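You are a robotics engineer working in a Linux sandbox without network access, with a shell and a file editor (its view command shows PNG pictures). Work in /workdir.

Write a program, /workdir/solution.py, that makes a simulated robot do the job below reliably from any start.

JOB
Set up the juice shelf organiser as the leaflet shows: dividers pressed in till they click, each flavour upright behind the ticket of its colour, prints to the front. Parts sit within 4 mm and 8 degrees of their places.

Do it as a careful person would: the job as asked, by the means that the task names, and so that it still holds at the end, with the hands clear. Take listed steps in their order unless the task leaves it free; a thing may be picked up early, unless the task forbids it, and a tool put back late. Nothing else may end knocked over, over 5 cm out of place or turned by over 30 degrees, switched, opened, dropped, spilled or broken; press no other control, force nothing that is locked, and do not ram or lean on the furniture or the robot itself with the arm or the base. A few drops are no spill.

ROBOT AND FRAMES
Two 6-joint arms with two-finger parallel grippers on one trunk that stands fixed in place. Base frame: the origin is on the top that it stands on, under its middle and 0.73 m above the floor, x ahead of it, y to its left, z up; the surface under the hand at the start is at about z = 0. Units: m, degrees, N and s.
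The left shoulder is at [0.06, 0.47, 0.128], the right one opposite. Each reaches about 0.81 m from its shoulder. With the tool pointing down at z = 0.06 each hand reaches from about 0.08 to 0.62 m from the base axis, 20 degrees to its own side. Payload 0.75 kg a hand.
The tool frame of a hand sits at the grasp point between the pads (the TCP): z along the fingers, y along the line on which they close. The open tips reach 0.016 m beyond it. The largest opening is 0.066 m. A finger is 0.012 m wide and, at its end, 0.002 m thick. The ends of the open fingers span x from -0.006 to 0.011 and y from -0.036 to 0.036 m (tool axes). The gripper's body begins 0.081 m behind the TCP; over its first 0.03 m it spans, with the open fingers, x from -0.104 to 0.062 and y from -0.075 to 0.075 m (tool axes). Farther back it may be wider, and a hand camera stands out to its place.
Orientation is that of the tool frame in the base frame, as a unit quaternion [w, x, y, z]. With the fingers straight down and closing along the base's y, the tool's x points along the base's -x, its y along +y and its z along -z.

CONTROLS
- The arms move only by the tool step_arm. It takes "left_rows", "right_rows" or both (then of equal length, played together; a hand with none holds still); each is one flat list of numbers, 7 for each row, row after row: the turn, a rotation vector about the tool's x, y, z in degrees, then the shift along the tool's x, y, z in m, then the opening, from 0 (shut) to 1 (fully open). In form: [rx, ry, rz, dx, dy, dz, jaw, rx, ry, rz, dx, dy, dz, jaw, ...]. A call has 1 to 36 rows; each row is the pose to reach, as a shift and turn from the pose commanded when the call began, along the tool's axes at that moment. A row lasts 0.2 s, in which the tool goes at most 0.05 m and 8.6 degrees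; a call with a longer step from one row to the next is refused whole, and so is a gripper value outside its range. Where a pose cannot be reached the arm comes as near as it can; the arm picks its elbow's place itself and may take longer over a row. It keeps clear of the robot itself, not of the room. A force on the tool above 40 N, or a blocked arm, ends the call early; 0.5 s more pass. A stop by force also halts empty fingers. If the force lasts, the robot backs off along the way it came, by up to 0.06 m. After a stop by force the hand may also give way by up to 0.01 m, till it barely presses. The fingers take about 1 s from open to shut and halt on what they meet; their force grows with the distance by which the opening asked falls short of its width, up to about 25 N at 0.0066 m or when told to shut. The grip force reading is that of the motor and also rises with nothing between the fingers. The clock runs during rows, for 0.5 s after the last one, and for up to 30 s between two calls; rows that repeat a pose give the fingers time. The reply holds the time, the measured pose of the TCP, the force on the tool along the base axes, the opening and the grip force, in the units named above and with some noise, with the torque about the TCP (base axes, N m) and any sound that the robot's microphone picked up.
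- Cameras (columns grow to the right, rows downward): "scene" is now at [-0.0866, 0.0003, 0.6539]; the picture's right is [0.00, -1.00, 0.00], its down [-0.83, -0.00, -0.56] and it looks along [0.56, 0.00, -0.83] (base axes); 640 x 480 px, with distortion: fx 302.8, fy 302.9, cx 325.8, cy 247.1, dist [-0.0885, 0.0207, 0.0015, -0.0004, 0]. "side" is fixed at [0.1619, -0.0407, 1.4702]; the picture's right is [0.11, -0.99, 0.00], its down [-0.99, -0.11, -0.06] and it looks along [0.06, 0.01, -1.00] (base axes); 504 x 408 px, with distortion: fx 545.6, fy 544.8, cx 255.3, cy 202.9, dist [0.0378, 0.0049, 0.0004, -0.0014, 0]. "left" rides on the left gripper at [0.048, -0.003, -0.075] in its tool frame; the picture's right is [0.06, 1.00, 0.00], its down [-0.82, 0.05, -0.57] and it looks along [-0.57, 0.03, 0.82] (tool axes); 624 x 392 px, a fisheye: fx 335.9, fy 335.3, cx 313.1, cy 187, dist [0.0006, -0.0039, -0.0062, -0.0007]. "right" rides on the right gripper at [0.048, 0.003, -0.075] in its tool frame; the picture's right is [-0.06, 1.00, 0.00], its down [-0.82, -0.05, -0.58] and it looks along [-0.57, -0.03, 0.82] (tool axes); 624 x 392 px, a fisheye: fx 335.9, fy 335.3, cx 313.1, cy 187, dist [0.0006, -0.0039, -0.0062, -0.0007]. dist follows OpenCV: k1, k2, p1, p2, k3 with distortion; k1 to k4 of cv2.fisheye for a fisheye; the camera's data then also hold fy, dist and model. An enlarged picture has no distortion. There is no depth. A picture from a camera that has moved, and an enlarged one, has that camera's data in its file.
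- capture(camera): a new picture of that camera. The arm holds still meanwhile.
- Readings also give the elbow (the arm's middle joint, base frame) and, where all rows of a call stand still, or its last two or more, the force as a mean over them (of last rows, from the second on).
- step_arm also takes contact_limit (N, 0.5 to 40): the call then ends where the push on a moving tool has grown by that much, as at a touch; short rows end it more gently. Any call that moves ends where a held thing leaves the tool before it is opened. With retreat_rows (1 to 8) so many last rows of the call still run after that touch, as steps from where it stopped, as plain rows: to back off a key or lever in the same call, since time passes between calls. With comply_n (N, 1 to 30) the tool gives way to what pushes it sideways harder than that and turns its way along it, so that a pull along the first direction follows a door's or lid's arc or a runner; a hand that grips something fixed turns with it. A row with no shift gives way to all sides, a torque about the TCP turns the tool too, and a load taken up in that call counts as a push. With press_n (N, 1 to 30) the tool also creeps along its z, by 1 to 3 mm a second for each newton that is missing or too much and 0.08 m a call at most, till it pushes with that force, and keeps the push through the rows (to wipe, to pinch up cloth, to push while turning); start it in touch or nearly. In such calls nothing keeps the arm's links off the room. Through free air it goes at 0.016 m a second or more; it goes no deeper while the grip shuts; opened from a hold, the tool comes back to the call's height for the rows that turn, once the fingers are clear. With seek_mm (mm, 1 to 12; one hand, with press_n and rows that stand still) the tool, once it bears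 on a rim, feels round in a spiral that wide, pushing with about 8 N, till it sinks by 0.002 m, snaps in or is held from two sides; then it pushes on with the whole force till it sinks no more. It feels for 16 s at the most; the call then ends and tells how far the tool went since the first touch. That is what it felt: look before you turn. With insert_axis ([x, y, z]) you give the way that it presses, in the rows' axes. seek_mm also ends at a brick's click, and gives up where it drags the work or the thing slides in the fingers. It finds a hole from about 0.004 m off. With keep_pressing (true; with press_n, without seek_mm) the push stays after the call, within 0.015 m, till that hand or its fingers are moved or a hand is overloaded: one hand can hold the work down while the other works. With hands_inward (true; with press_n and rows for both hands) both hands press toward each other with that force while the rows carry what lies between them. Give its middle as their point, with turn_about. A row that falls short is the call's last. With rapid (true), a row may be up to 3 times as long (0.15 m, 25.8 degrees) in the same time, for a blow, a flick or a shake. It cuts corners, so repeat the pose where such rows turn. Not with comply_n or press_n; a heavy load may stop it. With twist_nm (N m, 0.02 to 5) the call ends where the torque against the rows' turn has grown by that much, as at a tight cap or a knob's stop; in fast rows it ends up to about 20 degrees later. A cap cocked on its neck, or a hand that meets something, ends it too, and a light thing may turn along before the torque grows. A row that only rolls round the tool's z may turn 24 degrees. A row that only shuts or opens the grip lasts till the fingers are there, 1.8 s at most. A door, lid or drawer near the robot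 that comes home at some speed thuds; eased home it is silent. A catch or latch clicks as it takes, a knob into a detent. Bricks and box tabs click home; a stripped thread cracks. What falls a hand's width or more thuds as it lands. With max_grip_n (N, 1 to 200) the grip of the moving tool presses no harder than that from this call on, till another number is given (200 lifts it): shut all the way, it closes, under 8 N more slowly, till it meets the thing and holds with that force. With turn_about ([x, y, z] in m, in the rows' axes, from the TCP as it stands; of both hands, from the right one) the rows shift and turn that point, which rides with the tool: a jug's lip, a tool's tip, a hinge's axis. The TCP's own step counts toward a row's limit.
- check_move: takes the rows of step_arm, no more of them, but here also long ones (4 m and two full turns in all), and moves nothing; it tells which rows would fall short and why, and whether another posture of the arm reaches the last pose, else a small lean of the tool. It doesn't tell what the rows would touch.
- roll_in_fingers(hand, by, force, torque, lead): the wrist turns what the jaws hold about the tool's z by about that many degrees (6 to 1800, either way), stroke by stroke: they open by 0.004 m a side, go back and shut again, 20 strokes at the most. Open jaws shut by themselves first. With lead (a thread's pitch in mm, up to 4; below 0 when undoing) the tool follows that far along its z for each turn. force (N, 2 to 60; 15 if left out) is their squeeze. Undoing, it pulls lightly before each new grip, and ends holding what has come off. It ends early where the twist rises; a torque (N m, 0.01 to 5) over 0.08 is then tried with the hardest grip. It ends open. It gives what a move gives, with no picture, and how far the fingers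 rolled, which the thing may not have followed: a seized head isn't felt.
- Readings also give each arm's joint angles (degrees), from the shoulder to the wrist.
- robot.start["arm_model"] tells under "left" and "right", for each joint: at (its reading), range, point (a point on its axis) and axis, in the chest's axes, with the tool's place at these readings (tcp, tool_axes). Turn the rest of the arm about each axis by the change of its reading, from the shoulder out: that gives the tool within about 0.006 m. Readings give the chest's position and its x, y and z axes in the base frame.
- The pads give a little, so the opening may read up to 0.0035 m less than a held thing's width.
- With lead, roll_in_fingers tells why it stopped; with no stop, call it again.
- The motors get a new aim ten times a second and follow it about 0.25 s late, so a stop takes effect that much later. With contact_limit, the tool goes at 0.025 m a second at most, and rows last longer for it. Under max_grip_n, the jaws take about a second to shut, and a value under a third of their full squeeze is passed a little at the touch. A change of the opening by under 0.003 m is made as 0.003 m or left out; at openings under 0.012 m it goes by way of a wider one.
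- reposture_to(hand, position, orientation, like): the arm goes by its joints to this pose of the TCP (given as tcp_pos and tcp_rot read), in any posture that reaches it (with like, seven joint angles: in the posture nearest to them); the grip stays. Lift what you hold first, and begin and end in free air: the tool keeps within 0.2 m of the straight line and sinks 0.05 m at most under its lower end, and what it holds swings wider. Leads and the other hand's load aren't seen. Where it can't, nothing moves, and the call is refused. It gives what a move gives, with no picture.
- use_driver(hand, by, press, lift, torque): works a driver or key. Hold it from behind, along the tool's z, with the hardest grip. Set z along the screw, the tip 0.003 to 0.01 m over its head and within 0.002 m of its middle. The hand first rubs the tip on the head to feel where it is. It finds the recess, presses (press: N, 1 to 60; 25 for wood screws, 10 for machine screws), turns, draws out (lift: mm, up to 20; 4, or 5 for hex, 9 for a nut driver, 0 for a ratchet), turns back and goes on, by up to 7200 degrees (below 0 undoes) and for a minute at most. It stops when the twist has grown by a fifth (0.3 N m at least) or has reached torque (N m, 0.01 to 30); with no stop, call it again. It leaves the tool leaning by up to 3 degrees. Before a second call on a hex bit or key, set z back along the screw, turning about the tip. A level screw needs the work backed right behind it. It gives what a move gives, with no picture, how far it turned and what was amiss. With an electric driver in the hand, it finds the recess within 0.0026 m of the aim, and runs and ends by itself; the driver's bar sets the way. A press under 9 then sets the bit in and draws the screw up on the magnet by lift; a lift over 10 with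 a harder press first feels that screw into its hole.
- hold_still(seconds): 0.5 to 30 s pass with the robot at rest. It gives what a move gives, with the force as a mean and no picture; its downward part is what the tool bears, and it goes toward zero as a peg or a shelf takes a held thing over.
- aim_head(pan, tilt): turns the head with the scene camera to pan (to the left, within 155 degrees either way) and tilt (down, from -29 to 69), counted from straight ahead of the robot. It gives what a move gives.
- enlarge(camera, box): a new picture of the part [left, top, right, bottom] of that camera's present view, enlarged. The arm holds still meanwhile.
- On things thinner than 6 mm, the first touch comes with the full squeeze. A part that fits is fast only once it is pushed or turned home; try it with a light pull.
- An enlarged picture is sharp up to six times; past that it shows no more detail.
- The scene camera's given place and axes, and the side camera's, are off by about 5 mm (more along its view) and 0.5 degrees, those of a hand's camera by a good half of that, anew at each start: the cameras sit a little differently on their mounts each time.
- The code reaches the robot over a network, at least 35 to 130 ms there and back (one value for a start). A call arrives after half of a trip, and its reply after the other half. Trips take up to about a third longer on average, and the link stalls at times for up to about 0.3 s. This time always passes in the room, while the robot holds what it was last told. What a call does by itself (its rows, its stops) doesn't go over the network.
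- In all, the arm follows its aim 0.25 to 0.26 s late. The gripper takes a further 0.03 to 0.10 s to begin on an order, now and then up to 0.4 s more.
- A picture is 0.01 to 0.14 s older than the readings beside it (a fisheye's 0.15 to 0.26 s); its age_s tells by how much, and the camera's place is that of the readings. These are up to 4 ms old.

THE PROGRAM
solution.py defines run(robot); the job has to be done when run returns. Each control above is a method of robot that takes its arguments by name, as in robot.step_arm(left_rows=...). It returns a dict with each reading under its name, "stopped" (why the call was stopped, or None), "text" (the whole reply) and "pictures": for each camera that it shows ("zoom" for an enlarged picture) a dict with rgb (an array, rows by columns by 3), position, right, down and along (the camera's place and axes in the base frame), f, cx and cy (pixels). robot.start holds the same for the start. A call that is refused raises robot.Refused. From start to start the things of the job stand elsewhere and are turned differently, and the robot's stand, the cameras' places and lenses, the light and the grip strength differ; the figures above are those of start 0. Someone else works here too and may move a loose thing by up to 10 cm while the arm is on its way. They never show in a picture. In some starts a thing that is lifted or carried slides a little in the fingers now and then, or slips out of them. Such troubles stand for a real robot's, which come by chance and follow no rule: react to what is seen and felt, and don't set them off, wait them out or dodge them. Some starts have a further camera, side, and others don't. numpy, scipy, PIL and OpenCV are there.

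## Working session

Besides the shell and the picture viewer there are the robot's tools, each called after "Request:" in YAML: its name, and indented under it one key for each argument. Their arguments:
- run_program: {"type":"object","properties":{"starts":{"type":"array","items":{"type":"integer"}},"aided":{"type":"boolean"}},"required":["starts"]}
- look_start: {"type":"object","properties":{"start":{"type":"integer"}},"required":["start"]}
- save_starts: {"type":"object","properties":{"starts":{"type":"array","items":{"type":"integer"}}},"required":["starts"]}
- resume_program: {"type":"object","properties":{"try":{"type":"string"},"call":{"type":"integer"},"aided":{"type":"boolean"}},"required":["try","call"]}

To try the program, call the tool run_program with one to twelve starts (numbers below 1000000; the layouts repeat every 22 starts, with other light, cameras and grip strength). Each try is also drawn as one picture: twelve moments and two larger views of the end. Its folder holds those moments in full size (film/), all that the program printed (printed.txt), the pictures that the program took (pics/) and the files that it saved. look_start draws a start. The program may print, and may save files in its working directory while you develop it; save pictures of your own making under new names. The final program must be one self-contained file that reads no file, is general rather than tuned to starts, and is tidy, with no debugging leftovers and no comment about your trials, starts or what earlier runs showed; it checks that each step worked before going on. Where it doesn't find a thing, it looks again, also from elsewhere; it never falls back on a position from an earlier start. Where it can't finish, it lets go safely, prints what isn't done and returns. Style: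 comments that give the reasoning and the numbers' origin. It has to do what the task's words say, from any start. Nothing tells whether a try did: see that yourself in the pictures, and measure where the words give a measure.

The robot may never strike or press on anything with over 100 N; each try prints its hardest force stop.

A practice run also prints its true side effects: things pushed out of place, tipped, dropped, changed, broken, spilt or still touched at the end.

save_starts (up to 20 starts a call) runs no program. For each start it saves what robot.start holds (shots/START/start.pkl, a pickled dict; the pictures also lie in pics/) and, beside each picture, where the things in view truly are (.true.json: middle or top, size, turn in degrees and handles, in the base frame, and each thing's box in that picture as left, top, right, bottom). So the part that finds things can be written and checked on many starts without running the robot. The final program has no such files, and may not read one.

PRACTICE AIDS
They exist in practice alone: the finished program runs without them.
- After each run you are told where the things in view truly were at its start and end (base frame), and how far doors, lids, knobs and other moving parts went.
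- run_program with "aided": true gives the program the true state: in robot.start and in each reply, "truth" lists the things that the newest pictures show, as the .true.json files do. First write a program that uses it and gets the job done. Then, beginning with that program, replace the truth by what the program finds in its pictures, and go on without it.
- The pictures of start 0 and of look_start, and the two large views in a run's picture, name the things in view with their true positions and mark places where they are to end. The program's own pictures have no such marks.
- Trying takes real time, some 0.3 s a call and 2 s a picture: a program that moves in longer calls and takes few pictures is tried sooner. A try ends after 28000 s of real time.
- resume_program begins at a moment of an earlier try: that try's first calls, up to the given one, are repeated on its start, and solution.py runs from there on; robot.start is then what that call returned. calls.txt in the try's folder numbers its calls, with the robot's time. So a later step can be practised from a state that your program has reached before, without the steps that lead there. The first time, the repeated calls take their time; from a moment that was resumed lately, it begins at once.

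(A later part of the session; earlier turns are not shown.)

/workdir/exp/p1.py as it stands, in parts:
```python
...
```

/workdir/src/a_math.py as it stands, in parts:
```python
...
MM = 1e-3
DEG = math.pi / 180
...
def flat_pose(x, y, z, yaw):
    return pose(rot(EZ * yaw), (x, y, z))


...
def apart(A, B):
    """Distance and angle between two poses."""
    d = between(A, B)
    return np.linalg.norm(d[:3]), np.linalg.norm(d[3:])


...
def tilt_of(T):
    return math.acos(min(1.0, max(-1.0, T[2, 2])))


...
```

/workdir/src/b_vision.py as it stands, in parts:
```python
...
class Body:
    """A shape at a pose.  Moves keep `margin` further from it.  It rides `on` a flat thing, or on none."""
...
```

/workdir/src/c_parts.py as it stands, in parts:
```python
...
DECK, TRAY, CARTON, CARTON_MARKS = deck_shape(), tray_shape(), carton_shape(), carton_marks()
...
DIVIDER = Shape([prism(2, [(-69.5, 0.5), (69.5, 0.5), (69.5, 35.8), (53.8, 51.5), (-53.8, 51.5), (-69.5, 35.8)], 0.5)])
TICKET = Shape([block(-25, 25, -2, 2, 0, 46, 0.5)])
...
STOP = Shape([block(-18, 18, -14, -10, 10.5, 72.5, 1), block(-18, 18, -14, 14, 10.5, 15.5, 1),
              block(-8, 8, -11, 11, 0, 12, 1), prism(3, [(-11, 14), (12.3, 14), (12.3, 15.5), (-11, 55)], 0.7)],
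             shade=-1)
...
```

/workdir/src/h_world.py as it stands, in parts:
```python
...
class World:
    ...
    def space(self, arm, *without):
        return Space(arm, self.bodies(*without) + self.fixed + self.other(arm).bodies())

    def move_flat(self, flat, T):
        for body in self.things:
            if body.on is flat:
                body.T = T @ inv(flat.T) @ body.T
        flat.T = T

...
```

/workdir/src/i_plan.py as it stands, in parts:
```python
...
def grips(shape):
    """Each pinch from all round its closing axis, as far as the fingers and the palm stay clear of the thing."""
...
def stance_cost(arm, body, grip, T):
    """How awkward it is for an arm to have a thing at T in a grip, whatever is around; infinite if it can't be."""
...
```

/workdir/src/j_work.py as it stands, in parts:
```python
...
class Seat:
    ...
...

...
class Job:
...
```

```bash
    if lean > 72 * DEG or body.shape is CARTON and math.dist(apply(tool, PADS)[:2], apply(T, CARTON.middle)[:2]) > 11 * MM:
        return math.inf
    q, above = arm.joints(tool), arm.joints(shift(z=0.035) @ tool)
    if q is None or above is None:
        return math.inf
    spare = min(np.minimum(q - LOW, HIGH - q).min(), np.minimum(above - LOW, HIGH - above).min())
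    return 0.6 * (lean / (45 * DEG)) ** 2 + 0.6 * max(0, 1 - spare / (15 * DEG))


def access(space, body, grip, T, plays):
    """The Access to a thing at T, or None.  The fingers open by the best of the `plays` on each side."""
    arm, tool, own = space.arm, T @ grip.tool, Pieces([body.at(T)])
    q = arm.joints(tool)
    if q is None or space.gap(q, grip.width) < 0.2 * MM or space.arm_gap(q) < 4 * MM:
        return None

    def reached(pose_):
        there = arm.joints(pose_)
        return there is not None and np.abs(there - q).max() < 60 * DEG and space.arm_gap(there) > 4 * MM

    openings = [min(FULL_OPENING, grip.width + 2 * play * MM) for play in plays]
    room = [min(space.hand_gap(tool, w), (w - grip.width) / 2, own.gap(hand_bodies(tool, w)) + 2 * MM) for w in openings]
    opening, gap = next((w, r) for w, r in zip(openings, room) if r > max(room) - 0.4 * MM)
    if gap < 0.2 * MM:
        return None
    for back in np.array([15, 30, 45, 60, 80, 100, 125]) * MM:
        there = tool @ shift(z=-back)
        free = min(space.hand_gap(there, opening), own.gap(hand_bodies(there, opening)) + 2 * MM)
        if free < min(gap, 2 * MM) - MM or not reached(there):
            return None
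        if back > 0.04 and free > 11 * MM:
            break
    else:
        return None

    def gaps(offset):
        moved = shift(*offset)
        return space.things.each_gap(hand_bodies(moved @ tool, grip.width) + [body.at(moved @ T)])

    # Nothing may come nearer to the thing than it is to begin with, or than 2 mm, give or take 1 mm.
    floor = np.minimum(gaps(0 * EZ), 2 * MM) - MM
    sideways = [rot(EZ * (yaw_of(T) + k * math.pi / 2)) @ EX * 0.02 for k in range(4)]
    for up in np.array([14, 27, 40, 54, 75, 100, 135])[:, None] * MM * EZ:
        if (gaps(up) < floor).any() or not reached(shift(*up) @ tool):
            return None
        for lifts in [[up]] + [[up, up + step] for step in sideways] if up[2] > 0.02 else ():
            if gaps(lifts[-1]).min() > 11.5 * MM and (len(lifts) == 1 or (gaps(sum(lifts) / 2) >= floor).all() and
                                                      reached(shift(*lifts[-1]) @ tool)):
                return Access(opening, back, lifts, 0.25 * max(0, 5 - gap / MM))
    return None


# ------------------------------------------------------------------ choosing moves

TAKING, LEAVING = (9, 6, 4, 2.5), (4, 2.5)  # mm of play on each side of a thing


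class Planner:
    def __init__(self, world):
        self.world = world
        self.failures = collections.Counter()  # makes the next try a different one

    def best(self, bodies, goals, final, arms=None, without=()):
        """The best Move of one of the bodies to one of the goals (cost, pose), or None."""
        options = []
        for arm, body in itertools.product(arms or self.world.arms, bodies):
            if arm.held is body:
                takes = [(0.0, arm.grip)]
            elif arm.held or body not in self.world.things:
                continue
            else:
                # Of equal grips, that is better which the hand is already turned for.
                takes = [(grip.cost + stance_cost(arm, body, grip, body.T) + self.failures[body, id(grip)] +
                          0.3 * min(1, apart(arm.T, body.T @ grip.tool)[1] / (30 * DEG)), grip)
                         for grip in grips(body.shape) if grip.final or not final]
            takes = sorted((t for t in takes if t[0] < math.inf), key=lambda t: t[0])
            space, fit = self.world.space(arm, body, *without), []
            for cost, grip in takes:
                if len(fit) < (60 if final else 24):
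                    way = arm.held or access(space, body, grip, body.T, TAKING)
                    fit += [(cost + (0 if arm.held else way.cost), grip, way)] if way else []
            options += [(cost + extra + stance_cost(arm, body, grip, goal), arm, body, grip, goal, way, space)
                        for cost, grip, way in fit for extra, goal in goals]
        best = None
        for cost, arm, body, grip, goal, way, space in sorted(options, key=lambda o: o[0])[:400]:
            if cost >= (best.cost if best else math.inf):
                break
            there = access(space, body, grip, goal, LEAVING)
            if there and (not best or cost + there.cost < best.cost):
                best = Move(cost + there.cost, arm, body, grip, goal, way)
        return best

    def free_spots(self, body, kept_clear):
        """Places with room around them, wholly on the top or on one plate, each with a cost."""
        world, cell = self.world, 5 * MM
        origin = np.array([REACHED[0][0], REACHED[1][0]])
        taken = np.zeros([int(np.ptp(span) / cell) for span in REACHED[::-1]], np.uint8)
        pedestals = [arm.bodies()[0] for arm in world.arms]
        for other in world.bodies(body) + world.fixed + pedestals + kept_clear:
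            for k, solid in enumerate(other.shape.solids):
                hull = cv2.convexHull(np.round((apply(other.T, solid.core)[:, :2] - origin) / cell).astype(np.int32))
                if k == 0 and other in (world.tray, world.board):
                    cv2.polylines(taken, [hull], True, 1)
                else:
                    cv2.fillConvexPoly(taken, hull, 1)
        room = cv2.distanceTransform(1 - taken, cv2.DIST_L2, 5) * cell
        spots = []
        # Both arms work well within these bounds, and the cloths lie beyond them.
        for x, y in itertools.product(np.arange(0.12, 0.47, 0.01), np.arange(-0.38, 0.385, 0.01)):
            clear = room[tuple(np.round(((x, y) - origin) / cell).astype(int)[::-1])]
            reach = min(math.dist((x, y), arm.shoulder[:2, 3]) for arm in world.arms)
            if clear > 0.032 and 0.2 < reach < 0.5:
                spots.append((15 * max(0, 0.08 - clear) + 1.5 * math.dist((x, y), body.middle[:2]), x, y))
        chosen = []
        for cost, x, y in sorted(spots):
            if len(chosen) < 9 and all(math.dist((x, y), p[:2]) > 0.06 for _, p in chosen):
                chosen.append((cost, np.array([x, y, level_at((x, y), world.flats)])))
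        return chosen

    def aside(self, body, kept_clear=(), without=()):
        """A Move that stands a thing on a free spot, or failing that, lays it down there."""
        spots = self.free_spots(body, list(kept_clear))
        for ups in ([EZ], face_ups(body.shape)):
            goals = []
            for R in turns_about_z(ups, 30):
                middle = R @ body.shape.middle
                drop = np.r_[middle[:2], (body.shape.rim @ R[2]).min()]
                # Lying down is only a way to turn it, so it has to come nearer to upright or change its face.
                if len(ups) == 1 or R[2, 2] > -0.5 and np.linalg.norm(R[2] - body.T[2, :3]) > 0.5 or body not in self.world.things:
                    goals += [(cost + 1 - R[2, 2], pose(R, place - drop)) for cost, place in spots[:9 if len(ups) == 1 else 3]]
            goals = [(cost, T) for cost, T in goals if apart(T, body.T)[0] > 0.02 or apart(T, body.T)[1] > 20 * DEG]
            move = self.best([body], goals, False, without=without)
            if move:
                return move
        return None

    def in_the_way(self, move, loose):
        """Those of the loose things that the hand or its load would meet on a move."""
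        swept = []
        for T in (move.body.T, move.goal):
            tool = T @ move.grip.tool
            for step in np.linspace(0, 0.06, 4):
                swept += hand_bodies(tool @ shift(z=-step), min(FULL_OPENING, move.grip.width + 8 * MM))
                swept += [move.body.at(shift(z=step) @ T)]
        return Pieces(loose).near(swept, 8 * MM)

    def burdens(self, body, loose):
        """The loose things that lie or lean on a body."""
        touching = Pieces([b for b in loose if b is not body]).near([body], 3 * MM)
        return [b for b in touching if unsteadiness(b, [f for f in self.world.flats if f is not body]) > 2 * MM]

    # -- the deck

    @staticmethod
    def work_places():
        """Poses of the deck, with costs, in which both arms reach all of it with the tool nearly upright: its long
        side points away from the robot, midway between the shoulders and as near as the head's post allows."""
        return [(4 * abs(x - 0.22) + 12 * abs(y - 0.005) + abs(yaw) / 40 + 0.3 * flip,
                 flat_pose(x, y, 0, yaw * DEG + flip * math.pi))
                for x in (0.205, 0.22, 0.24) for y in (-0.01, 0.005, 0.02) for yaw in (-12, 0, 12) for flip in (0, 1)]

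    def deck_way(self, loose):
        """The poses along which to slide the deck to a work place, and the loose things that are in the way."""
        world, start, options = self.world, self.world.deck.T, []
        riders = [b for b in world.things if b.on is world.deck and b not in loose]
        hard = Pieces(world.bodies(world.deck, *loose, *riders) + world.fixed)
        floor = np.minimum(hard.each_gap([world.deck]), 9 * MM) - 2 * MM
        for cost, goal in self.work_places():
            angle = wrap(yaw_of(goal) - yaw_of(start))
            for pivot in (None, goal[:2, 3], start[:2, 3], (0.22, -0.03), (0.22, 0.03), (0.27, 0), (0.32, 0)):
                way = [start, goal] if pivot is None else [start, *(flat_pose(*pivot, 0, yaw_of(T)) for T in (start, goal)), goal]
                length = sum(apart(a, b)[0] for a, b in zip(way, way[1:]))
                options.append((cost + 0.25 * abs(angle) + length, way))
        best = (math.inf, None, [])
        for cost, way in sorted(options, key=lambda o: o[0]):
            if cost >= best[0]:
                break
            poses = [nudge(a, between(a, b) * t) for a, b in zip(way, way[1:])
                     for t in np.linspace(0, 1, 2 + int((apart(a, b)[0] + 0.14 * apart(a, b)[1]) / 0.012))[1:]]
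            if all((hard.each_gap([world.deck.at(T)]) >= floor).all() for T in poses):
                met = Pieces(loose).near([world.deck.at(T) for T in [start] + poses], 12 * MM)
                if cost + 0.8 * len(met) < best[0]:
                    best = (cost + 0.8 * len(met), poses, met)
        return best[1:]

    def deck_grip(self, poses, loose):
        """An arm and a Grip for sliding the deck, and the loose things that are in the hand's way.
        The fingers go 9 mm into two of the sockets, or pinch a divider that has clicked in."""
        world, deck = self.world, self.world.deck
        choices = [Grip(shift(x * MM, 36 * MM, 10 * MM) @ turn(EX, lean * DEG) @ pointing_down(0, 0, 0, side * math.pi / 2) @
                        shift(*-PADS), 49.4 * MM, abs(lean) / 20, False)
                   for x in (-33, 33) for side in (-1, 1) for lean in (0, -10, 10, -20, 20)]
        options = [(arm, grip, None) for arm in world.arms for grip in choices]
        for body in world.things:
            if body.on is deck and body.shape is DIVIDER and body not in loose:
                options += [(arm, grip._replace(tool=inv(deck.T) @ body.T @ grip.tool, cost=1), body)
                            for arm in world.arms for grip in grips(DIVIDER) if grip.tool[2, 2] < -0.9]
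        found = []
        for arm, grip, handle in options:
            opening = grip.width + 7 * MM
            tools = [T @ grip.tool for T in [shift(z=0.05) @ deck.T, deck.T] + poses[::2] + [shift(z=0.05) @ poses[-1]]]
            path = [arm.joints(T) for T in tools]
            if any(q is None for q in path) or np.abs(np.diff(path, axis=0)).max() > 40 * DEG:
                continue
            riders = [b for b in world.things if b.on is deck and b not in loose]
            space = world.space(arm, deck, *loose, *riders)
            if (Pieces([b for b in riders if b is not handle]).gap(hand_bodies(tools[1], opening)) > MM and
                    all(space.gap(q, opening) > 3 * MM for q in path)):
                met = Pieces(loose).near([b for T in tools for b in hand_bodies(T, opening)], 8 * MM)
                spare = min(np.minimum(q - LOW, HIGH - q).min() for q in path)
                found.append((grip.cost + 2 * len(met) + max(0, 1 - spare / (20 * DEG)), arm, grip, met))
        return min(found, key=lambda f: f[0])[1:] if found else None
E
python3 - <<'E'
def sub(f,a,b,n=1):
    s=open(f).read(); assert a in s,(f,a); open(f,'w').write(s.replace(a,b) if n==0 else s.replace(a,b,n))
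sub('/workdir/src/f_arm.py','''    def hand_bodies(self, T, opening):
        fingers = [Body(FINGERS[side], T @ shift(y=side * opening / 2)) for side in (-1, 1)]
        return fingers + [Body(PALM, T, margin=3 * MM)]

''','')
sub('/workdir/src/f_arm.py','''class Arm:''','''def hand_bodies(T, opening):
    fingers = [Body(FINGERS[side], T @ shift(y=side * opening / 2)) for side in (-1, 1)]
    return fingers + [Body(PALM, T, margin=3 * MM)]


class Arm:''')
import re
for f in ('f_arm','g_route','h_world'):
    p=f'/workdir/src/{f}.py'; s=open(p).read(); s=re.sub(r'(self\.arm|self|arm)\.hand_bodies','hand_bodies',s); open(p,'w').write(s)
E
cat > src/j_work.py <<'E'
# ------------------------------------------------------------------ the job


class Seat:
    """A place in the deck for one part.  Slots and sockets are `depth` deep."""

    def __init__(self, name, shape, tint, x, y, depth):
        self.name, self.shape, self.tint, self.depth = name, shape, tint, depth * MM
        self.T = shift(x * MM, y * MM, (16 - depth) * MM)
        self.flips = (np.eye(4), turn(EZ, math.pi)) if shape is DIVIDER else (np.eye(4),)
        self.part = None

    def suits(self, body):
        return body.shape is self.shape and body.tint == self.tint

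    def poses(self, deck):
        return [deck.T @ self.T @ flip for flip in self.flips]

    def error(self, deck, body):
        """How far the worst of the middles of a part's top and foot is from its place, and by how much it is turned."""
        ends = body.shape.corners.max(0) * [0 * EZ, EZ]
        return min((np.linalg.norm(apply(T, ends) - apply(body.T, ends), axis=1).max(), apart(T, body.T)[1])
                   for T in self.poses(deck))


def seats_for(lanes):
    """The leaflet's steps in their order.  It draws the rows of cartons 2 mm apart; they get 2 mm more."""
    seats = [Seat("divider", DIVIDER, None, x, 0, 12) for x in SLOTS]
    seats += [Seat("back stop", STOP, "stop", x, 36, 10.5) for x in LANES]
    seats += [Seat(name + " ticket", TICKET, name, x, -66, 12) for x, name in zip(LANES, lanes)]
    return seats + [Seat(f"{row} {name} carton", CARTON, name, x, y, 0)
                    for row, y in (("back", 0), ("front", -42)) for x, name in zip(LANES, lanes)]


class Job:
    GENTLY = dict(speed=0.025, contact_limit=22)  # N; the joints' friction alone reads up to 15

    def __init__(self, world):
        self.world, self.planner, self.seats = world, Planner(world), seats_for(world.lanes)

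    @property
    def loose(self):
        """The things that are neither in their seats nor in the tray's slots."""
        seated = [seat.part for seat in self.seats]
        return [b for b in self.world.things if b not in seated and (b.shape in (CARTON, STOP) or tilt_of(b.T) > 5 * DEG)]

    def to_do(self):
        for seat in self.seats:
            if seat.part not in self.world.things:
                seat.part = None
        return [seat for seat in self.seats if not seat.part]

    # -- skills

    def take(self, move, choose):
        """Goes to a thing, looks at it, grips it and lifts it clear.  `choose` plans anew after the look."""
        world, arm, body = self.world, move.arm, move.body
        world.park(world.other(arm))
        for _ in range(4):
            arm.jaw = move.access.opening / FULL_OPENING
            world.travel(arm, body.T @ move.grip.tool @ shift(z=-move.access.back))
            world.look_at(arm, body)
            move = choose(arm, body)
            if not move:
                return None
            tool = body.T @ move.grip.tool
            over = tool @ shift(z=-move.access.back)
            distance, angle = apart(arm.T, over)
            if distance < 0.022 and angle < 12 * DEG:
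                break
        else:
            raise Trouble(f"can't settle on a grip for the {body.name}")
        self.planner.failures[body, id(move.grip)] += 0.7
        self.grip(arm, body, move.grip, move.access.opening, over)
        world.things.remove(body)
        arm.way_out = [shift(*lift) @ arm.T for lift in move.access.lifts]
        self.come_out(arm)
        return move

    def grip(self, arm, body, grip, opening, over):
        tool = body.T @ grip.tool
        arm.jaw = opening / FULL_OPENING
        arm.go(over, speed=0.06)
        arm.way_out = [over]
        arm.go(tool, **self.GENTLY)
        if apart(arm.T, tool)[0] < 6 * MM:
            arm.settle(tool, 0.8 * MM)
        if apart(arm.T, tool)[0] > 3 * MM:
            raise Trouble(f"the fingers don't get to the {body.name}")
        arm.fingers(0, SQUEEZE[body.shape])
        # The pads give, so the opening reads up to 3.5 mm less than the width.
        if not max(MM, grip.width - 5.5 * MM) < arm.opening < grip.width + 1.5 * MM:
            arm.fingers(opening)
            raise Trouble(f"the fingers missed the {body.name}")
        # Closing has drawn the thing to the middle between the pads.
        off = apply(inv(tool), apply(arm.T, PADS)) - PADS
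        arm.held, arm.grip = body, grip._replace(tool=grip.tool @ shift(off[0], 0, off[2]))

    @staticmethod
    def come_out(arm):
        way, arm.way_out = arm.way_out, []
        arm.go(*way, speed=0.06, free=False)

    def hover(self, arm, goals, flat):
        """Brings the held thing over one of the goals, which `goals()` gives as they are then believed to be,
        and measures there how it sits in the hand.  Returns that goal and its Access."""
        world, body, looked = self.world, arm.held, False
        for _ in range(5):
            move = self.planner.best([body], goals(), False, [arm])
            if not move:
                return None
            way = access(world.space(arm), body, arm.grip, move.goal, LEAVING)
            over = shift(*way.lifts[-1]) @ move.goal @ arm.grip.tool
            distance, angle = apart(arm.T, over)
            if looked and distance < 8 * MM and angle < 5 * DEG:
                return move.goal, way
            world.travel(arm, over)
            views = [world.look(arm, flat)]
            if flat:
                views += world.head_view(apply(arm.T, 0.03 * EZ), flat)
            looked = world.look_in_hand(arm, views) > 0.2
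        raise Trouble(f"can't see how the {body.name} sits in the fingers")

    def lower(self, arm, goal, way, depth):
        """Sets the held thing down, or into a hole of that depth.  Returns whether it got there."""
        tool = goal @ arm.grip.tool
        poses = [shift(*lift) @ tool for lift in way.lifts[::-1]]
        arm.go(*poses, speed=0.05)
        arm.way_out = poses[::-1]
        arm.settle(poses[-1])
        mouth = shift(z=depth + 4 * MM) @ tool
        arm.go(mouth, **self.GENTLY)
        arm.settle(mouth)
        arm.clicked, clicks = False, arm.held.shape is DIVIDER
        # The arm is a spring of about 1.3 N a millimetre, so aiming lower presses harder: up to some 35 N.
        for beyond in np.array([5, 10, 16, 22, 28] if depth else [0.5, 2.5, 5]) * MM:
            arm.go(shift(z=-beyond) @ tool, speed=0.02, free=False, relax=False)
            height = arm.T[2, 3] - tool[2, 3]
            home = arm.clicked if clicks else height < (1.5 * MM if depth else 0.7 * MM)
            if home or depth and height > depth - 2.5 * MM:
                break
        arm.follow([arm.q], free=False)
        return home or height < 2 * MM

    def let_go(self, arm, goal, way):
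        body = arm.held
        body.T, arm.held = goal, None
        self.world.add(body)
        arm.way_out = [arm.T @ shift(z=-way.back)]
        arm.fingers(way.opening)
        self.come_out(arm)
        return body

    def put(self, arm, seat=None, goal=None):
        """Puts the held thing into a seat, or down at a goal.  Returns whether there was a way to."""
        world = self.world
        for _ in range(3):
            found = self.hover(arm, lambda: [(0, T) for T in (seat.poses(world.deck) if seat else [goal])], seat and world.deck)
            if not found:
                return False
            if self.lower(arm, *found, seat.depth if seat else 0):
                break
            self.come_out(arm)
        else:
            raise Trouble(f"the {arm.held.name} doesn't go in")
        body = self.let_go(arm, *found)
        self.planner.failures.clear()
        if seat:
            self.check(arm, seat, body)
        return True

    def check(self, arm, seat, body):
        """Counts a seat as filled if the part is seen well within the job's 4 mm and 8 degrees."""
        world = self.world
        world.things.remove(body)
        offset = inv(world.deck.T) @ body.T
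        try:
            world.things.append(body)
            views = [world.look(arm, world.deck)] + world.head_view(body.middle, world.deck)
        finally:
            body.T = world.deck.T @ offset
        aimed = body.T
        share = best_of(views, body, [aimed], world.bodies(), lambda b: [near_to(b, aimed, 2.5 * MM, 2 * DEG)])
        distance, angle = seat.error(world.deck, body)
        if share < 0.25:
            world.lose(body)
            raise Trouble(f"the {seat.name} didn't stay")
        if distance < 2.6 * MM and angle < 4 * DEG:
            seat.part = body
            body.T = aimed if seat.depth else body.T

    # -- what to do next

    def set_aside(self, body, kept_clear=(), depth=0):
        """Stands a thing on a free spot, or first something that keeps it from being taken."""
        planner, others = self.planner, [b for b in self.loose if b is not body]
        kept_clear = [self.world.deck, *kept_clear]
        for burden in planner.burdens(body, others) if depth < 2 and body in self.world.things else ():
            if self.set_aside(burden, kept_clear, depth + 1):
                return True
        move = planner.aside(body, kept_clear)
        if not move:
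            move = depth < 2 and planner.aside(body, kept_clear, others)
            return bool(move) and any(self.set_aside(b, kept_clear, depth + 1) for b in planner.in_the_way(move, others))
        if not move.arm.held:
            move = self.take(move, lambda arm, _: planner.aside(body, kept_clear))
        if move:
            self.put(move.arm, goal=move.goal)
        return True

    def fill(self, seat):
        """Makes one move towards filling a seat."""
        world, planner = self.world, self.planner
        held = [arm.held for arm in world.arms if arm.held]
        parts = held or [b for b in world.things if seat.suits(b) and all(b is not s.part for s in self.seats)]
        if not parts:
            raise Trouble(f"can't find the {seat.name}")
        if seat.suits(parts[0]):
            free = [b for b in parts if b in held or not planner.burdens(b, self.loose)]
            move = planner.best(free, [(0, T) for T in seat.poses(world.deck)], True)
            if move and move.grip.final:
                if held or self.take(move, lambda arm, body: planner.best([body], [(0, T) for T in seat.poses(world.deck)], True, [arm])):
                    if not self.put(move.arm, seat):
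                        self.set_aside(move.body)
                return
            others = [b for b in self.loose if b not in parts]
            move = planner.best(parts, [(0, T) for T in seat.poses(world.deck)], True, without=self.loose)
            if move and not held:
                others = [b for b in self.loose if b is not move.body]
                if any(self.set_aside(b) for b in planner.burdens(move.body, others) + planner.in_the_way(move, others)):
                    return
        for body in sorted(parts, key=lambda b: tilt_of(b.T) < 10 * DEG):
            if self.set_aside(body):
                return
        raise Trouble(f"no way to take the {seat.name}")

    def deck_is_handy(self):
        T = self.world.deck.T
        return 0.19 < T[0, 3] < 0.255 and -0.02 < T[1, 3] < 0.03 and abs(math.sin(yaw_of(T))) < math.sin(17 * DEG)

    def bring_deck(self):
        """Makes one move towards having the deck where both arms reach all of it."""
        world, deck, loose = self.world, self.world.deck, self.loose
        poses, met = self.planner.deck_way(loose)
        hold = poses and self.planner.deck_grip(poses, loose)
        if not hold:
            raise Trouble("no way to move the deck")
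        arm, grip, more = hold
        if met + more:
            if not any(self.set_aside(body, [deck.at(T) for T in poses[::2]] + [deck.at(poses[-1])]) for body in met + more):
                raise Trouble("can't clear the way for the deck")
            return
        world.park(world.other(arm))
        arm.jaw = (grip.width + 7 * MM) / FULL_OPENING
        world.travel(arm, shift(z=0.05) @ deck.T @ grip.tool)
        world.look(arm, deck)
        self.grip(arm, deck, grip, arm.jaw * FULL_OPENING, shift(z=0.02) @ deck.T @ grip.tool)
        arm.held = None
        try:
            path = [arm.joints(T @ grip.tool) for T in poses]
            if any(q is None for q in path):
                raise Trouble("the deck's way is out of reach")
            arm.follow(path, speed=0.05 if self.seats[-6].part else 0.08, free=False)
        finally:
            world.move_flat(deck, level_part(arm.T @ inv(grip.tool)))
            arm.follow([arm.q], free=False)
            arm.way_out = [shift(z=0.05) @ arm.T]
            arm.fingers(grip.width + 7 * MM)
        self.come_out(arm)
        world.look(arm, deck)

    def recover(self):
        """Gets the hands into free air and looks at the whole table again."""
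        world = self.world
        for arm in world.arms:
            if arm.held and (arm.opening < max(MM, arm.grip.width - 5.5 * MM) or "left the tool" in arm.reply["text"]):
                arm.held.T = arm.T @ inv(arm.grip.tool)
                world.missing.append(arm.held)
                arm.held = None
            if arm.way_out:
                self.come_out(arm)
        world.survey()

    def work(self):
        troubled, troubles = False, 0
        for _ in range(90):
            try:
                if troubled:
                    self.recover()
                troubled, seats = False, self.to_do()
                if not seats:
                    self.world.survey()
                    if not self.to_do():
                        return
                elif self.deck_is_handy() or any(arm.held for arm in self.world.arms):
                    self.fill(seats[0])
                else:
                    self.bring_deck()
            except Trouble as trouble:
                print(f"Looking again: {trouble}")
                troubled, troubles = True, troubles + 1
                if troubles > 12:
                    return


def run(robot):
    cv2.setNumThreads(1)
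    world = World(robot)
    world.first_survey()
    for arm in world.arms:
        world.calibrate(arm)
        world.park(arm)
    job = Job(world)
    job.work()
    print("Not done:", [seat.name for seat in job.to_do()])
E
cat > exp/p1.py <<'E'
# offline: kinematic dry run of the whole job
from dev import *
F=pickle.load(open('exp/flat.pkl','rb')); LO=pickle.load(open('exp/loose.pkl','rb'))
def build(s):
    W=World.__new__(World); W.arms=parked()
    W.fixed=[Body(POST_FOOT,np.eye(4),margin=5*MM),Body(POST,np.eye(4),margin=10*MM)]
    W.deck,W.tray,W.board,W.leaflet=(Body(sh,T,n) for sh,T,n in zip((DECK,TRAY,BOARD,LEAFLET),F[s][1:],('deck','tray','board','leaflet')))
    W.leaflet.margin=3*MM; W.fixed.append(Body(WALL,level_part(W.leaflet.T),margin=.01)); W.things=[]; W.missing=[]; W.lanes=FLAVOURS
    for b in stock_on(W.tray.T): W.add(b)
    for b,n in zip(W.things[4:],('guava','orange','litchi')): b.tint=n; b.name=n+' ticket'
    for t,T in LO[s]: W.add(Body(STOP if t=='stop' else CARTON,T,t,t))
    return W
log=[]
def follow(self,*legs,**k): self.q=legs[-1][-1]
def fingers(self,o,n=0): self.jaw=o/FULL_OPENING; self.opening=o
Arm.follow=follow; Arm.fingers=fingers; Arm.reposture=lambda s,q:None
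World.look=lambda *a,**k:None; World.look_at=lambda *a:None; World.head_view=lambda *a:[]; World.look_in_hand=lambda *a:1.0; World.survey=lambda s:[s.park(a) for a in s.arms]
def grip(self,arm,body,g,opening,over):
    arm.go(over,body.T@g.tool); arm.opening=g.width; arm.jaw=0; arm.held,arm.grip=body,g
    log.append(f"{arm.hand[0]}:{body.name[:4]}{180-tilt_of(arm.T)/DEG:.0f}")
def lower(self,arm,goal,way,depth):
    t=goal@arm.grip.tool; arm.go(*[shift(*l)@t for l in way.lifts[::-1]],t); log[-1]+=f">{180-tilt_of(arm.T)/DEG:.0f}"+('' if self.world.deck and level_at(goal[:3,3],[self.world.deck]) else '*'); return True
def check(self,arm,seat,body): seat.part=body
Job.grip=grip; Job.lower=lower; Job.check=check
for s in map(int,sys.argv[1:]):
    log.clear(); t0=time.time(); W=build(s); J=Job(W); J.work()
    print(s,'left',len(J.to_do()),'%.0fs'%(time.time()-t0),'deck %.0f'%(yaw_of(W.deck.T)/DEG),' '.join(l for l in log if not(l.endswith('0>0') and l[-4].isalpha())),flush=True)
E
./py exp/p1.py 20 0 2>&1 | tail -20
```

```text
20 left 0 43s deck -0 l:deck0 l:divi30>30 l:stop10>10 r:stop50>40* r:stop30>30 l:guav0>0* l:guav10>10 l:oran10>10 r:guav1>0* r:litc1>0 r:guav1>0 r:litc1>0 r:oran1>0
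0 left 0 28s deck -0 l:deck0 l:divi30>30 l:stop3>0 l:stop3>0 l:stop20>70 l:oran10>10 r:guav1>0* r:litc1>0 r:oran1>0 r:litc1>0 r:oran1>0
```

```bash
cd /workdir
cat > exp/p2.py <<'E'
import sys; sys.argv=sys.argv[:1]
exec(open('exp/p1.py').read())
W=build(20); W.move_flat(W.deck,flat_pose(.22,.005,0,0)); J=Job(W)
for k,b in enumerate(W.things[:4]):
    b.T=J.seats[k].poses(W.deck)[0]; b.on=W.deck
for seat in J.seats:
    G=seat.poses(W.deck)[0]; b=Body(seat.shape,G); txt=''
    for a in W.arms:
        c=[(stance_cost(a,b,g,G),g) for g in grips(seat.shape) if g.final and g.cost==0]
        c=sorted([x for x in c if x[0]<9],key=lambda x:x[0])[:4]
        sp=W.space(a,*[t for t in W.things if apart(t.T,G)[0]<.001])
        txt+=' | '+a.hand[0]+' '+' '.join('%.2f/%.0f/%s'%(k,180-tilt_of(G@g.tool)/DEG,(lambda w:'-' if w is None else '%.0f'%(w.lifts[0][2]/MM))(access(sp,b,g,G,LEAVING))) for k,g in c)
    print(seat.name,txt)
print({k:len(grips(s)) for k,s in dict(c=CARTON,s=STOP,d=DIVIDER,t=TICKET).items()})
E
./py exp/p2.py 2>&1 | tail -20
```

```text
divider  | l 0.00/0/- 0.03/10/- 0.03/10/- 0.12/20/- | r 0.00/0/- 0.03/10/- 0.03/10/- 0.12/20/27
divider  | l 0.00/0/27 0.03/10/27 0.03/10/27 0.12/20/27 | r 0.00/0/27 0.03/10/27 0.03/10/27 0.12/20/27
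divider  | l 0.00/0/27 0.03/10/27 0.03/10/27 0.06/10/27 | r 0.00/0/27 0.03/10/27 0.03/10/27 0.09/10/27
divider  | l 0.00/0/27 0.00/0/27 0.03/10/27 0.03/10/27 | r 0.00/0/27 0.00/0/27 0.03/10/27 0.03/10/27
back stop  | l 0.00/0/27 0.00/0/- 0.03/10/27 0.03/10/27 | r 0.00/0/27 0.00/0/- 0.03/10/27 0.03/10/27
back stop  | l 0.00/0/27 0.00/0/27 0.03/10/27 0.03/10/27 | r 0.00/0/27 0.00/0/27 0.03/10/27 0.03/10/27
back stop  | l 0.00/0/27 0.00/0/27 0.03/10/27 0.03/10/27 | r 0.00/0/27 0.00/0/27 0.03/10/27 0.03/10/27
guava ticket  | l 0.00/0/27 0.00/0/- 0.03/10/27 0.03/10/27 | r 0.00/0/27 0.00/0/- 0.03/10/27 0.03/10/27
litchi ticket  | l 0.00/0/27 0.00/0/27 0.03/10/75 0.03/10/27 | r 0.00/0/27 0.00/0/27 0.03/10/27 0.03/10/27
orange ticket  | l 0.03/10/27 0.03/10/27 0.12/20/27 0.12/20/27 | r 0.00/0/27 0.00/0/27 0.03/10/27 0.03/10/27
back guava carton  | l 0.00/0/54 0.03/10/54 0.03/10/54 0.12/20/54 | r 0.00/0/54 0.03/10/54 0.03/10/54 0.12/20/54
back litchi carton  | l 0.00/0/54 0.03/10/54 0.05/10/54 0.12/20/54 | r 0.00/0/54 0.03/10/54 0.12/20/54 0.16/10/54
back orange carton  | l 0.00/0/54 0.03/10/54 0.03/10/54 0.04/0/54 | r 0.00/0/54 0.03/10/54 0.03/10/54 0.06/0/54
front guava carton  | l 0.00/0/54 0.03/10/54 0.12/20/54 0.27/30/54 | r 0.00/0/54 0.03/10/54 0.03/10/54 0.12/20/54
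front litchi carton  | l 0.00/0/54 0.03/10/54 0.12/20/54 0.27/30/54 | r 0.00/0/54 0.03/10/54 0.03/10/54 0.12/20/54
front orange carton  | l 0.03/10/54 0.07/10/54 0.12/20/54 0.12/20/54 | r 0.00/0/54 0.00/0/54 0.03/10/54 0.03/10/54
{'c': 512, 's': 628, 'd': 72, 't': 72}
```

```bash
cd /workdir && ls && wc -l src/*.py
```

```text
dev.py
exp
mont.py
pics
py
runs
shots
solution.py
src
start0
v
    93 src/a_math.py
   395 src/b_vision.py
   114 src/c_parts.py
   535 src/d_find.py
    58 src/e_clear.py
   268 src/f_arm.py
    84 src/g_route.py
   337 src/h_world.py
   259 src/i_plan.py
   315 src/j_work.py
  2458 total
```

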